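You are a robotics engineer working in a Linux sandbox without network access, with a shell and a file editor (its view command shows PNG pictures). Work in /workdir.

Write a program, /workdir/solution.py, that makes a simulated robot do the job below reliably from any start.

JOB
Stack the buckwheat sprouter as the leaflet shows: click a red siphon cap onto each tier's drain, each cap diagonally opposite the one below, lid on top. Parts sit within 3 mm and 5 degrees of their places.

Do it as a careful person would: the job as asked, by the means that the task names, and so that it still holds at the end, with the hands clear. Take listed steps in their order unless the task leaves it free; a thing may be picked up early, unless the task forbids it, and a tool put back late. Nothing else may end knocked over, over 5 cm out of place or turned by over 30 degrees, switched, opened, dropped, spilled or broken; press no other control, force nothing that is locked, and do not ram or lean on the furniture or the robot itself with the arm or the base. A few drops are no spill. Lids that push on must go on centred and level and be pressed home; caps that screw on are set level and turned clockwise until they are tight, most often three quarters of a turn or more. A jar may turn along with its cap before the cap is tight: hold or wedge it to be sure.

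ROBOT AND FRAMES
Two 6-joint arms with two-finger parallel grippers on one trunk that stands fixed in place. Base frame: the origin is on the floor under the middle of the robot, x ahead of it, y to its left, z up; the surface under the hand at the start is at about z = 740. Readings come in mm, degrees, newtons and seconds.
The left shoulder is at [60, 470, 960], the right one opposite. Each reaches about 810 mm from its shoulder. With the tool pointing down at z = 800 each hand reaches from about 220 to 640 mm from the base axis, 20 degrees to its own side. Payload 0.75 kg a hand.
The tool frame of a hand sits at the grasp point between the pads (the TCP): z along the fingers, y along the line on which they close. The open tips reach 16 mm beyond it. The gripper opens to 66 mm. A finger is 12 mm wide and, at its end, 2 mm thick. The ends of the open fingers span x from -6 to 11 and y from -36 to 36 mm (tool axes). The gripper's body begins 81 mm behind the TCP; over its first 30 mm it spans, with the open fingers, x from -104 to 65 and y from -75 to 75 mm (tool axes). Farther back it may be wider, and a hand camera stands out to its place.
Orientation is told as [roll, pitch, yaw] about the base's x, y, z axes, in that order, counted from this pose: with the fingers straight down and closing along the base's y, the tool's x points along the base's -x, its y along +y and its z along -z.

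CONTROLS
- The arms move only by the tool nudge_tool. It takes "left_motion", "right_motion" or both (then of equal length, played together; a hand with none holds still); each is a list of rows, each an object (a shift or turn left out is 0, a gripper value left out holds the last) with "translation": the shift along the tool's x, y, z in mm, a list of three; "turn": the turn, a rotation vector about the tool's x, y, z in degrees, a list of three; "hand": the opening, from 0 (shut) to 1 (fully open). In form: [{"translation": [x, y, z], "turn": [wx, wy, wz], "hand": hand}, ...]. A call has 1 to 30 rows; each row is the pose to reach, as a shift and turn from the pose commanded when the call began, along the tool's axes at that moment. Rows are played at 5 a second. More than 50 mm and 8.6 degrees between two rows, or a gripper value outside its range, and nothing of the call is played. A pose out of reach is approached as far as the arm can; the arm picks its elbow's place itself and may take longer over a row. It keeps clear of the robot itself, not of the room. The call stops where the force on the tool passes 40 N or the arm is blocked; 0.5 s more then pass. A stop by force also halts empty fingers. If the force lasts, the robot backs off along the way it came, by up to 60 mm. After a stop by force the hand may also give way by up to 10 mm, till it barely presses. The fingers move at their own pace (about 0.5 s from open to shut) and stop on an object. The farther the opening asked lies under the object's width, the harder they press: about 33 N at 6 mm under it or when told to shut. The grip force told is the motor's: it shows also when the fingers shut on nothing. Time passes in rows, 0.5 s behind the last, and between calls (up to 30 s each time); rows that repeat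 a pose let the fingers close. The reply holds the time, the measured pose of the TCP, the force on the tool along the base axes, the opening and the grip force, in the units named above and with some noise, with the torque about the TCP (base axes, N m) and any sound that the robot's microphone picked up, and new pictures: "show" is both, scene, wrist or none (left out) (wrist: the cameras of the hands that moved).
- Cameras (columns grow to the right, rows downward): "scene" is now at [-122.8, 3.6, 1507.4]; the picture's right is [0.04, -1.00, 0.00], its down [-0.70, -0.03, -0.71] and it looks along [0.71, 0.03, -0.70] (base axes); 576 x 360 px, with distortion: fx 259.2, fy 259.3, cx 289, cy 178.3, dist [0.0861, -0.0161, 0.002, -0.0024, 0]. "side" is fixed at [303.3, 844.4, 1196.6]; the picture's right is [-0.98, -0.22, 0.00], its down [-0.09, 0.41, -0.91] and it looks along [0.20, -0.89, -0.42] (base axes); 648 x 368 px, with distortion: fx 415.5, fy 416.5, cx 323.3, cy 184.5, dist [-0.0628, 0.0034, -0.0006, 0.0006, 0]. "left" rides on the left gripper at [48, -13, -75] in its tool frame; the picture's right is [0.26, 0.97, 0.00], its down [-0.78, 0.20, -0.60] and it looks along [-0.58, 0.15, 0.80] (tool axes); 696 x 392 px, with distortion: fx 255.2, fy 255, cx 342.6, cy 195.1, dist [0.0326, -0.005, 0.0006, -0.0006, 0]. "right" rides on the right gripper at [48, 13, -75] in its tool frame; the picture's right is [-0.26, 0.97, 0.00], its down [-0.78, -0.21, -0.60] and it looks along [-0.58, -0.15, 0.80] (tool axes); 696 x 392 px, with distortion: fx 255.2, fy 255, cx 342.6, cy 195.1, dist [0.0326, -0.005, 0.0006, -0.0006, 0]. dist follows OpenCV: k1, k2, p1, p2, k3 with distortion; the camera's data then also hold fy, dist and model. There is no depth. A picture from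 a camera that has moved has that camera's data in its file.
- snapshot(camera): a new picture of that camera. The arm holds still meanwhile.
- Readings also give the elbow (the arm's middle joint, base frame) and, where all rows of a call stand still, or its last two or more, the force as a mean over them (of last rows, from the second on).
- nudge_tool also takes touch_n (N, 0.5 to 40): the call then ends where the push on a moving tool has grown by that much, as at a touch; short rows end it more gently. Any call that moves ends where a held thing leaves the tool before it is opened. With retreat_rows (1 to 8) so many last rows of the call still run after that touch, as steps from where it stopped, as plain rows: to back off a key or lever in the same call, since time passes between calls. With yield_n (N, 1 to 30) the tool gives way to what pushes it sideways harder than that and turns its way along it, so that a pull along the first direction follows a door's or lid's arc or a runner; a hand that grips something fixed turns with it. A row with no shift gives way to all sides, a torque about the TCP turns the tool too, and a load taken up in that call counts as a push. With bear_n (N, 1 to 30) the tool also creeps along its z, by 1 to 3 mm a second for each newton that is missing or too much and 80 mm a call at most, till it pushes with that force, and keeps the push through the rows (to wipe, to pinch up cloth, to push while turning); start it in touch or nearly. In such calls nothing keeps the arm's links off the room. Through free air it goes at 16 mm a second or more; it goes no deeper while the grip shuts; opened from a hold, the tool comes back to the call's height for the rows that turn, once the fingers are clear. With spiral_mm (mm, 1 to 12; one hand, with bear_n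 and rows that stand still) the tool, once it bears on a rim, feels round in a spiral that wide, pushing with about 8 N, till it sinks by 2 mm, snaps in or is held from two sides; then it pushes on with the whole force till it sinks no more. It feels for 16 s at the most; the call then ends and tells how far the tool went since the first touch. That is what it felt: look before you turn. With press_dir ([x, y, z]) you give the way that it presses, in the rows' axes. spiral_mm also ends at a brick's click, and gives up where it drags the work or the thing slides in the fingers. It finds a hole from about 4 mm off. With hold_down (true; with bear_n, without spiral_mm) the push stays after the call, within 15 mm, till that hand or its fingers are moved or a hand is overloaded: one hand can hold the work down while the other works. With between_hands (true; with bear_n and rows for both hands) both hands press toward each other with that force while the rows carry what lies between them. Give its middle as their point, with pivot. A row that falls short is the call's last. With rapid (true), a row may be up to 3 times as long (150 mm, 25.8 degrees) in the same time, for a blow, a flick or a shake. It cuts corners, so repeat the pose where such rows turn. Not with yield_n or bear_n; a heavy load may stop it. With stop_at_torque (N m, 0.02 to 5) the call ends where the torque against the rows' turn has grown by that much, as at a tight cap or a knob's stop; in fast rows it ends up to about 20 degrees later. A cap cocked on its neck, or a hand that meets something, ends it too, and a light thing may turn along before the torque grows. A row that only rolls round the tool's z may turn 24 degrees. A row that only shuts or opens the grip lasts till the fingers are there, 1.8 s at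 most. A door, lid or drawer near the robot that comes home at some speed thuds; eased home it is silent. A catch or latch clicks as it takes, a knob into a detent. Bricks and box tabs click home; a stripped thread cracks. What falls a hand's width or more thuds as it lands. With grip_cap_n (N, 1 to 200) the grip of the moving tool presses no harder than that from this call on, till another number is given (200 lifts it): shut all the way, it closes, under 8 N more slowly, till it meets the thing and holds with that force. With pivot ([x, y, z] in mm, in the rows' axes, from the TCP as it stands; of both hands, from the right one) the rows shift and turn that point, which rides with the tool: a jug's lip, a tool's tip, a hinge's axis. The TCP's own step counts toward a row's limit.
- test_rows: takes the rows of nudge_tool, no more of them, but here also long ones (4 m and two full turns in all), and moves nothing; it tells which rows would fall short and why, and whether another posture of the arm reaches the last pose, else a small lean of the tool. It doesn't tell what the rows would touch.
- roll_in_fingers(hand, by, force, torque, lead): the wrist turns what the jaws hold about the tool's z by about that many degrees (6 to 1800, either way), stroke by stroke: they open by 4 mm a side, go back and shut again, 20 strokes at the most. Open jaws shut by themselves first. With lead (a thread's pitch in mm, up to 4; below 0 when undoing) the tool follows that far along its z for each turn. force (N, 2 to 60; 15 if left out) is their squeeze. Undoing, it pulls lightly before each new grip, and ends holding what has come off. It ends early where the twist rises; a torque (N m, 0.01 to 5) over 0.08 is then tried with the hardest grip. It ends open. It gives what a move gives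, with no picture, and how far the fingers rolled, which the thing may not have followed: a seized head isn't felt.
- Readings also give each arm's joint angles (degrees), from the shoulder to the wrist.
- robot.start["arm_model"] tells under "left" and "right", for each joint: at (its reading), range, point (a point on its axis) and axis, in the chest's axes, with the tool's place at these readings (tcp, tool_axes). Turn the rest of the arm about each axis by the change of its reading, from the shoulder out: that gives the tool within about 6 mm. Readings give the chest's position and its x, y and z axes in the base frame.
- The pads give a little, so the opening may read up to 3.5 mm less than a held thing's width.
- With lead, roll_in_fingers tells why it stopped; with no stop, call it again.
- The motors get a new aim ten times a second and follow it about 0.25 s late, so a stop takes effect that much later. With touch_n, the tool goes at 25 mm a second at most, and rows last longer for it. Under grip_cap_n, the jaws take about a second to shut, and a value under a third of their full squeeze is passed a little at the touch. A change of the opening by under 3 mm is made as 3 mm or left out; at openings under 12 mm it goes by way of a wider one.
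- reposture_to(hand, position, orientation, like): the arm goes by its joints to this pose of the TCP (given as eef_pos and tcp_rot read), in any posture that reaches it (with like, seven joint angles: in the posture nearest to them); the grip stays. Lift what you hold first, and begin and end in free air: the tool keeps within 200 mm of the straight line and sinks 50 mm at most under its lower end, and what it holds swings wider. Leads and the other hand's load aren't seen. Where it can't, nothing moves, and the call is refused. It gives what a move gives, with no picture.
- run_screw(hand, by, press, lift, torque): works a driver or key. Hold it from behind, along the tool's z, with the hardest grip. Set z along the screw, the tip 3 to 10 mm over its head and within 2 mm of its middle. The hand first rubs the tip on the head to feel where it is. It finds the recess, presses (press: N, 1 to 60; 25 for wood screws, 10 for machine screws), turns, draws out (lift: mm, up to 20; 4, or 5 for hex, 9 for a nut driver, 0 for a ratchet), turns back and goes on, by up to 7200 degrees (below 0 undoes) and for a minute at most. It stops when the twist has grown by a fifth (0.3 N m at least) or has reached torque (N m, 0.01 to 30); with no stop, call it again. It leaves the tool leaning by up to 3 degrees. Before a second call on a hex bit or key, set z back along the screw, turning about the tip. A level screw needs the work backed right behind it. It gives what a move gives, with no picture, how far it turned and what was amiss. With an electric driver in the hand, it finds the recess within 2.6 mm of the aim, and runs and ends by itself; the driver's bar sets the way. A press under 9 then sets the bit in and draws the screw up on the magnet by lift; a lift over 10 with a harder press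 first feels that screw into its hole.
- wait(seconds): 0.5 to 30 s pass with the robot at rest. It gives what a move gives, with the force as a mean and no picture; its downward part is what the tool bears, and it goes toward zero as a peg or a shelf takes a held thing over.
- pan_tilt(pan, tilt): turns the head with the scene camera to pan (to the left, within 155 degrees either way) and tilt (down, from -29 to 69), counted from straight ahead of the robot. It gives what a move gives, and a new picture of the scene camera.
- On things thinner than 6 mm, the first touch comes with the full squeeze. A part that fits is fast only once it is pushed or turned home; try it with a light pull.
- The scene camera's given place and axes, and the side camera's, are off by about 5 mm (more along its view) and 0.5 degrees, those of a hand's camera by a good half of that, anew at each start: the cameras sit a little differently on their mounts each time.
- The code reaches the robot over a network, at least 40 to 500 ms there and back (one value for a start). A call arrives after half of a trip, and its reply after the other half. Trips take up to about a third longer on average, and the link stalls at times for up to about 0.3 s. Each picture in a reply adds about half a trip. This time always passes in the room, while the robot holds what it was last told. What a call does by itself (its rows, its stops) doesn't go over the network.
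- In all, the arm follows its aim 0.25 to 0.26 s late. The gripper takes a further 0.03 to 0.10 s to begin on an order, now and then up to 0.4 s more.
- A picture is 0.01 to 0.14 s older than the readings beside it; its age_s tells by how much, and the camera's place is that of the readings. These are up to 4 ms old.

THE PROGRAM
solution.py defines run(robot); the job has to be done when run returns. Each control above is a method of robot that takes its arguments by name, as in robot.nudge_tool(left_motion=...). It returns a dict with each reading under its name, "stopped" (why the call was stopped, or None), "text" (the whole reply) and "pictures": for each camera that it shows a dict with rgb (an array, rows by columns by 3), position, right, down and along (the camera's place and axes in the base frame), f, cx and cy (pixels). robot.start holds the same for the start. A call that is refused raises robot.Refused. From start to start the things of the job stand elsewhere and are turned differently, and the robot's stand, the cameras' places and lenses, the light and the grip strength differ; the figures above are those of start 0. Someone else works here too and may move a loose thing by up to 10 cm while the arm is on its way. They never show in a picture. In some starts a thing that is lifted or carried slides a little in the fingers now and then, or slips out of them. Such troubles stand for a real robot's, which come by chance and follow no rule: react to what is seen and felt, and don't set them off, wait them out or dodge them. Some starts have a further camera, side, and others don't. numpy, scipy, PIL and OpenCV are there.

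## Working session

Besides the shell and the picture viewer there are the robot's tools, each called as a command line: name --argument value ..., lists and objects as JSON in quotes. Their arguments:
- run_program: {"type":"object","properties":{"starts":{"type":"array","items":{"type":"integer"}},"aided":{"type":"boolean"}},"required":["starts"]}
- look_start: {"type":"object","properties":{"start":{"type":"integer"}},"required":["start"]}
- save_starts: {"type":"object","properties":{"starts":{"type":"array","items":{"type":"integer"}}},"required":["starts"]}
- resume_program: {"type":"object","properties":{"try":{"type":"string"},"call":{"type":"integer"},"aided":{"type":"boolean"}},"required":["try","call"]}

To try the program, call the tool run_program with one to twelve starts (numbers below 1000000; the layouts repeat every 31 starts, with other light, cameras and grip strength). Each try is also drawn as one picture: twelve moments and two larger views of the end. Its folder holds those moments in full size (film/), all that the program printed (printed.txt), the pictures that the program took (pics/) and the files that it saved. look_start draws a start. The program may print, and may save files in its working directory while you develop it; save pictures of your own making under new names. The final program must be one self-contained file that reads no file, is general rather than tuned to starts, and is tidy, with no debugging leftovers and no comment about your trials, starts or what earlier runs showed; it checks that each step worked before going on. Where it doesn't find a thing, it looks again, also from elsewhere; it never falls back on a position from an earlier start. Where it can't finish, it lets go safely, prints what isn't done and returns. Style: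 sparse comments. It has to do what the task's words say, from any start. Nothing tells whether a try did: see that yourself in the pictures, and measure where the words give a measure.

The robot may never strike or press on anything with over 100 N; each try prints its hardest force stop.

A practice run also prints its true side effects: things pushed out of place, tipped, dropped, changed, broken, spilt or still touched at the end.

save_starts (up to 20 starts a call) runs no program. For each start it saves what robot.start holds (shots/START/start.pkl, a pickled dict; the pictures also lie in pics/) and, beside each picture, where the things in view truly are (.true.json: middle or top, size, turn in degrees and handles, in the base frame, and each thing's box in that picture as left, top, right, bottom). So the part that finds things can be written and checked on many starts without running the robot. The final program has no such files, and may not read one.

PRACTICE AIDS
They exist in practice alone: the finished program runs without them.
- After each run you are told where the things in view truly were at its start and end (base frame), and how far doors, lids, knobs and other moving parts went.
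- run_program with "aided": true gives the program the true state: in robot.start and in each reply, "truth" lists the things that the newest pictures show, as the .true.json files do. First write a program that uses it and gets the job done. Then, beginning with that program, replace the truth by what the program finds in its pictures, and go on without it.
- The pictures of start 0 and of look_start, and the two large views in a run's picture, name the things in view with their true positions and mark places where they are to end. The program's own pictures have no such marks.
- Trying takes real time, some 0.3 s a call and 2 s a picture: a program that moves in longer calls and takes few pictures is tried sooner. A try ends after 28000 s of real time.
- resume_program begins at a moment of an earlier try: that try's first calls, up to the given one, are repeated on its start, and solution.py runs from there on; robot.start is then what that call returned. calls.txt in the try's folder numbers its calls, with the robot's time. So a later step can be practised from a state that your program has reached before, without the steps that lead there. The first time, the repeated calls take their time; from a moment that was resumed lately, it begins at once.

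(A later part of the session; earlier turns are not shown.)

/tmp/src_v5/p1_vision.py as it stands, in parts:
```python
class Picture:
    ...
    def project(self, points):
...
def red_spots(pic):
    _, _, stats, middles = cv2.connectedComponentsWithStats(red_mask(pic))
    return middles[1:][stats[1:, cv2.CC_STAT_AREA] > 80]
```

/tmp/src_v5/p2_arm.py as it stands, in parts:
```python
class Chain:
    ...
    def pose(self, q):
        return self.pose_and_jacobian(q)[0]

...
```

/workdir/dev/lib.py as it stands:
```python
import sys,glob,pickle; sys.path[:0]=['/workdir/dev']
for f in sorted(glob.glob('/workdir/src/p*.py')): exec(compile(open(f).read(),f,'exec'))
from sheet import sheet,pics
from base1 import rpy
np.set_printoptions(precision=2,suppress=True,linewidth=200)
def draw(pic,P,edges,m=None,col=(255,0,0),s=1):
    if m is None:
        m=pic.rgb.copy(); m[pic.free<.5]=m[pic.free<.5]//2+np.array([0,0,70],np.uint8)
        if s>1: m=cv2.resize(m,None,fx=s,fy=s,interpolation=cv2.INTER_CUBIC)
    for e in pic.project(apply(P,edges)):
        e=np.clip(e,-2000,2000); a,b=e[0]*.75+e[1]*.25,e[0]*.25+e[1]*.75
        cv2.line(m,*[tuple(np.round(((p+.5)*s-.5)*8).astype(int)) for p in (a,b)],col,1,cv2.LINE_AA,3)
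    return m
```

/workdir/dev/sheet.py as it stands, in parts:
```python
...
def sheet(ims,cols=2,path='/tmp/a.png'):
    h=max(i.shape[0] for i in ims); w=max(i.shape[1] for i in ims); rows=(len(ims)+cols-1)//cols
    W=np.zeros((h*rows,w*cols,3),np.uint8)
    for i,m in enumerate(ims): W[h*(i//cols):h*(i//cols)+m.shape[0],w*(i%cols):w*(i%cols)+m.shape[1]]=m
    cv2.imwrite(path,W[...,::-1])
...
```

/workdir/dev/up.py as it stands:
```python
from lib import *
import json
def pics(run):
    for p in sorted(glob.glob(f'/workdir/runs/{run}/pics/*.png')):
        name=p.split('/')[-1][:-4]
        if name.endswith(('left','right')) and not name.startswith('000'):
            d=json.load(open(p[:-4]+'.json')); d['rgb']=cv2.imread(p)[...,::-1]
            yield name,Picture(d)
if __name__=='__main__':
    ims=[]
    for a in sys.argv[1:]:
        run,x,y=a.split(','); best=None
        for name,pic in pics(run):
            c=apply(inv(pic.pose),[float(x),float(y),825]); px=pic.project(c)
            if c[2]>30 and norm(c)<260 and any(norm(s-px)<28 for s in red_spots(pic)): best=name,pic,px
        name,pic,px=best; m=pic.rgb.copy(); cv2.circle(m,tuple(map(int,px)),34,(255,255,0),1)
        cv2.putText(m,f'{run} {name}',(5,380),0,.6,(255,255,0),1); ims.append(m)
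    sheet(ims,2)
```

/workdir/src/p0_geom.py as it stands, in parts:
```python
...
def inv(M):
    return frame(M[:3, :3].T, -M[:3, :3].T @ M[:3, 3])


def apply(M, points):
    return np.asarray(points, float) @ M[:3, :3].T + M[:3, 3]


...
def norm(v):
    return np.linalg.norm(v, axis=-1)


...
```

```bash
cd /workdir/dev; cat > q.py <<'EOF'
from up import *
for run,p in (('027_start118',[326,29,825]),('027_start120',[338,-28,793])):
    out=[]
    for name,pic in pics(run):
        c=apply(inv(pic.pose),p); px=pic.project(c); s=red_spots(pic)
        if c[2]>30 and norm(c)<300 and len(s): out.append(f"{name[:5]}:{norm(s-px).min():.0f}px")
    print(run,' '.join(out))
for run in ('027_start116','027_start120','027_start123'):
    print(run,' '.join(f"{n[:3]}{n[4]}({p.pose[0,3]/10:.0f},{p.pose[1,3]/10:.0f})" for n,p in pics(run) if int(n[:3])>39))
EOF
python3 q.py
```

```text
027_start118 007_l:123px 009_l:774px 096_l:423px 128_r:134px 130_r:104px 146_r:40px 160_r:41px 179_l:141px 181_l:147px 186_l:136px 204_l:194px 206_l:51px 219_l:12px 249_r:74px 265_l:58px 267_l:121px 280_l:96px
027_start120 058_r:1773px 076_r:156px 083_l:827px 094_l:393px 126_r:214px 128_r:35px 147_r:7px 161_r:5px 163_r:433px 170_r:453px 174_r:152px 191_l:123px 193_l:50px 210_l:47px 262_l:88px 264_l:69px 281_l:47px
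027_start116 040r(32,-27) 042r(45,-29) 046r(34,-10) 048r(44,-28) 052r(52,-26) 054r(47,-32) 057r(45,-35) 060r(45,-3) 068l(44,10) 070l(53,14) 080l(53,14) 088l(21,14) 091l(48,13) 093l(54,25) 100l(54,25) 103l(41,10) 105l(23,5) 113l(23,5) 118l(21,14) 121l(49,41) 124l(47,41) 130l(47,41) 134l(16,-4) 136l(23,0) 156l(21,13) 159l(57,40) 161l(55,38) 166l(55,38) 174l(41,29) 177l(53,38) 179l(52,34) 184l(51,34) 187l(20,9) 189l(24,-7) 196l(24,-7) 201l(21,13) 204l(43,41) 206l(41,41) 212l(41,41) 215l(16,-4) 218l(30,6) 228l(21,14) 235r(58,-29) 237r(56,-27) 244r(56,-27) 246r(39,-10) 248r(23,-4) 253r(23,-4) 258r(21,-14) 260r(46,-34) 262r(44,-34) 269r(44,-34) 272r(23,-4) 274r(24,-6) 289r(21,-14) 292r(39,-19) 294r(43,-21) 300r(43,-21) 302r(29,-23) 304r(28,-5) 311r(29,-4) 315r(21,-14) 317r(16,-11)
027_start120 041r(40,-42) 045r(36,-19) 047r(42,-35) 050r(46,-42) 052r(45,-46) 056r(46,-11) 058r(47,-13) 061r(47,-8) 067r(47,-8) 076r(21,-14) 083l(28,19) 085l(42,13) 091l(42,13) 094l(41,11) 096l(24,5) 103l(24,5) 108l(21,14) 114r(45,-44) 116r(43,-44) 122r(43,-44) 126r(16,4) 128r(30,-6) 147r(21,-14) 150r(56,-43) 152r(54,-41) 157r(54,-41) 161r(19,-7) 163r(24,7) 170r(24,7) 174r(22,-13) 180l(43,34) 182l(41,34) 187l(41,34) 191l(17,-3) 193l(25,7) 210l(22,14) 213l(57,28) 215l(55,26) 227l(42,27) 229l(61,40) 232l(55,26) 237l(55,26) 239l(40,11) 241l(24,5) 245l(24,5) 249l(22,14) 251l(48,34) 253l(46,34) 259l(46,34) 262l(29,8) 264l(35,2) 281l(22,14) 287r(38,-31) 289r(42,-33) 294r(42,-33) 296r(24,-22) 298r(30,-4) 302r(30,-4) 307r(22,-13) 309r(17,-10)
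027_start123 040r(27,-39) 042r(37,-54) 046r(35,-23) 048r(41,-38) 051r(44,-46) 053r(41,-52) 057r(39,-20) 060r(53,-31) 062r(49,-17) 068r(49,-17) 077r(21,-14) 084l(30,19) 086l(44,15) 094l(44,15) 097l(41,11) 099l(23,5) 104l(23,5) 108l(21,14) 115r(43,-48) 117r(41,-48) 122r(41,-48) 126r(16,3) 128r(30,-6) 142r(21,-14) 148l(60,43) 150l(56,29) 156l(56,29) 159l(21,-10) 161l(37,-4) 169l(37,-5) 173l(21,14) 176l(43,36) 178l(41,36) 183l(41,36) 187l(16,-3) 189l(24,7) 205l(21,14) 211r(41,-36) 213r(53,-30) 219r(53,-30) 228r(36,-21) 231r(42,-13) 233r(50,-30) 235r(52,-22) 242r(30,-18) 244r(53,-20) 246r(41,-17) 252r(41,-16) 254r(31,4) 256r(35,-7) 261r(35,-7) 266r(21,-13) 271l(49,34) 273l(47,34) 278l(47,34) 282l(16,-3) 284l(29,1) 302l(21,14) 307r(35,-35) 309r(39,-37) 315r(39,-37) 318r(29,-22) 320r(29,-4) 327r(29,-4) 331r(21,-13) 333r(16,-10) 335r(26,-8) 337r(28,-4) 348r(16,-10)
```

```bash
cd /workdir/dev; cat > q.py <<'EOF'
from up import *
ims=[]
for s,n in ((118,219),(120,147),(116,166),(116,174),(120,215),(120,227),(123,219),(123,233)):
    m=cv2.imread(glob.glob(f'/workdir/runs/027_start{s}/pics/{n:03d}_*.png')[0])[...,::-1].copy()
    cv2.putText(m,f'{s} #{n}',(5,380),0,.7,(255,255,0),2); ims.append(m)
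sheet(ims,2)
EOF
python3 q.py
```

```text
(no output)
```

View /tmp/a.png

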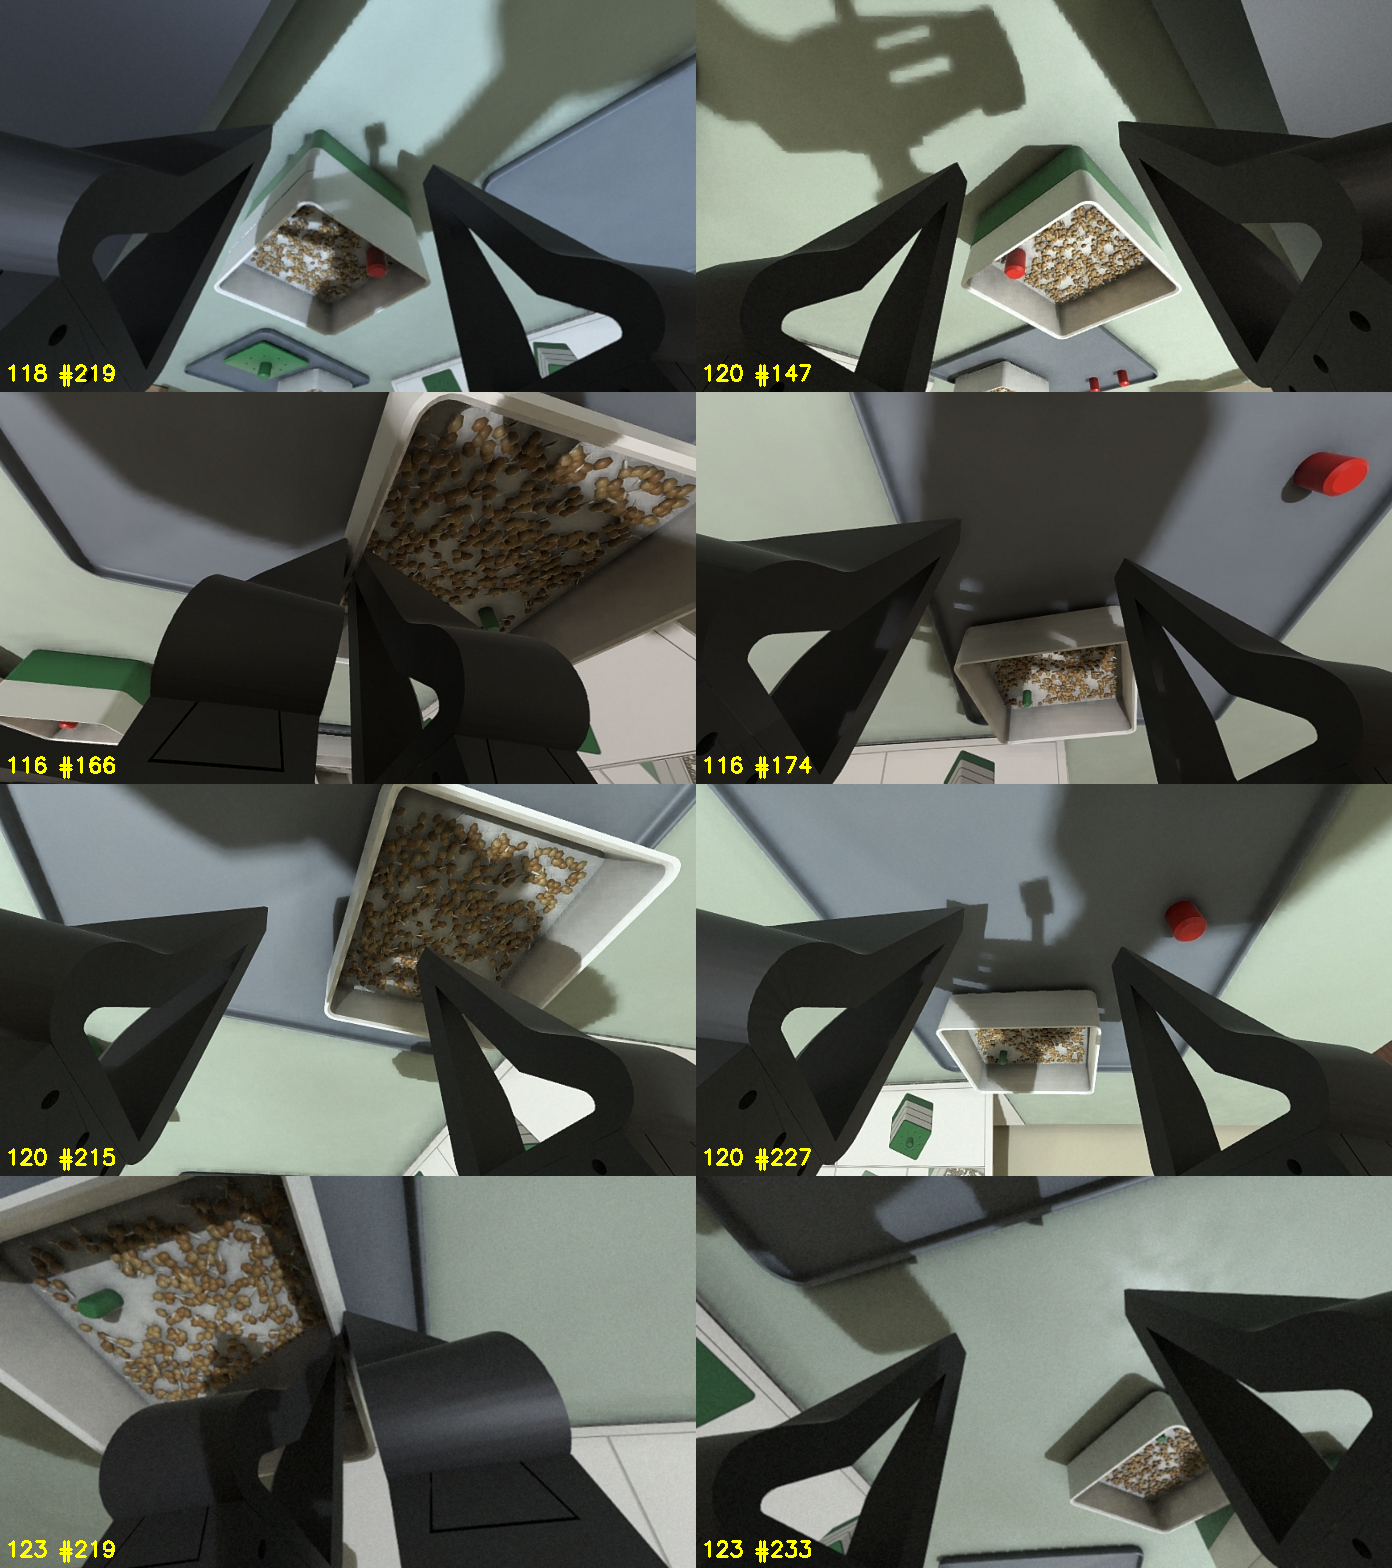

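```bash
cd /workdir; cmp solution.py runs/027_start123/solution.py && echo "same as tried"; grep -nE "truth|open\(|pickle|imread|imwrite|np\.load|^import|^from|print\(|#" solution.py; ls runs/027_start123/film | tail -4; cd dev; cat > q.py <<'EOF'
from up import *
ims=[]
for s in range(112,124):
    fs=sorted(glob.glob(f'/workdir/runs/027_start{s}/film/*.png'))
    m=cv2.imread(f'/workdir/runs/027_start{s}/film.png')[400:600,960:1280,::-1].copy()
    cv2.putText(m,str(s),(5,190),0,.6,(255,255,0),1); ims.append(m)
sheet(ims,4)
EOF
python3 q.py
```

```text
same as tried
1:import collections
2:import contextlib
3:import itertools
5:import cv2
6:import numpy as np
7:from scipy.spatial.transform import Rotation
15:# A part's origin is the middle of its rim, plate or top.
857:    # The camera sits off centre and sees into a held box well on one side of the fingers only.
1185:        # The pads centre the part and line it up; only its place along them is left open.
1274:            # Seeing one part from several sides tells the arm's joint offsets.
1487:                    print(f"Trying again: {reason}.")
1507:        print("The sprouter is stacked.")
1509:        print(f"Not done: {', '.join(step[0] for step in steps)} ({trouble}).")
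1513:        print(f"The hands are not clear ({trouble}).")
08_355s.png
09_442s.png
10_595s.png
11_687s.png
```

View /tmp/a.png

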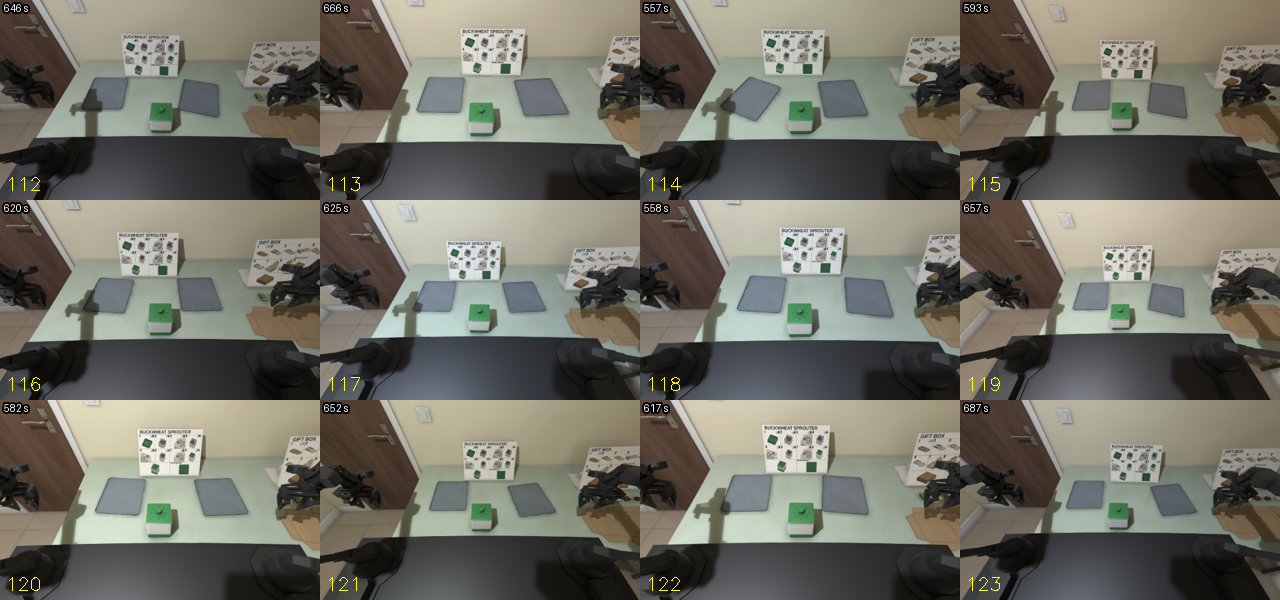

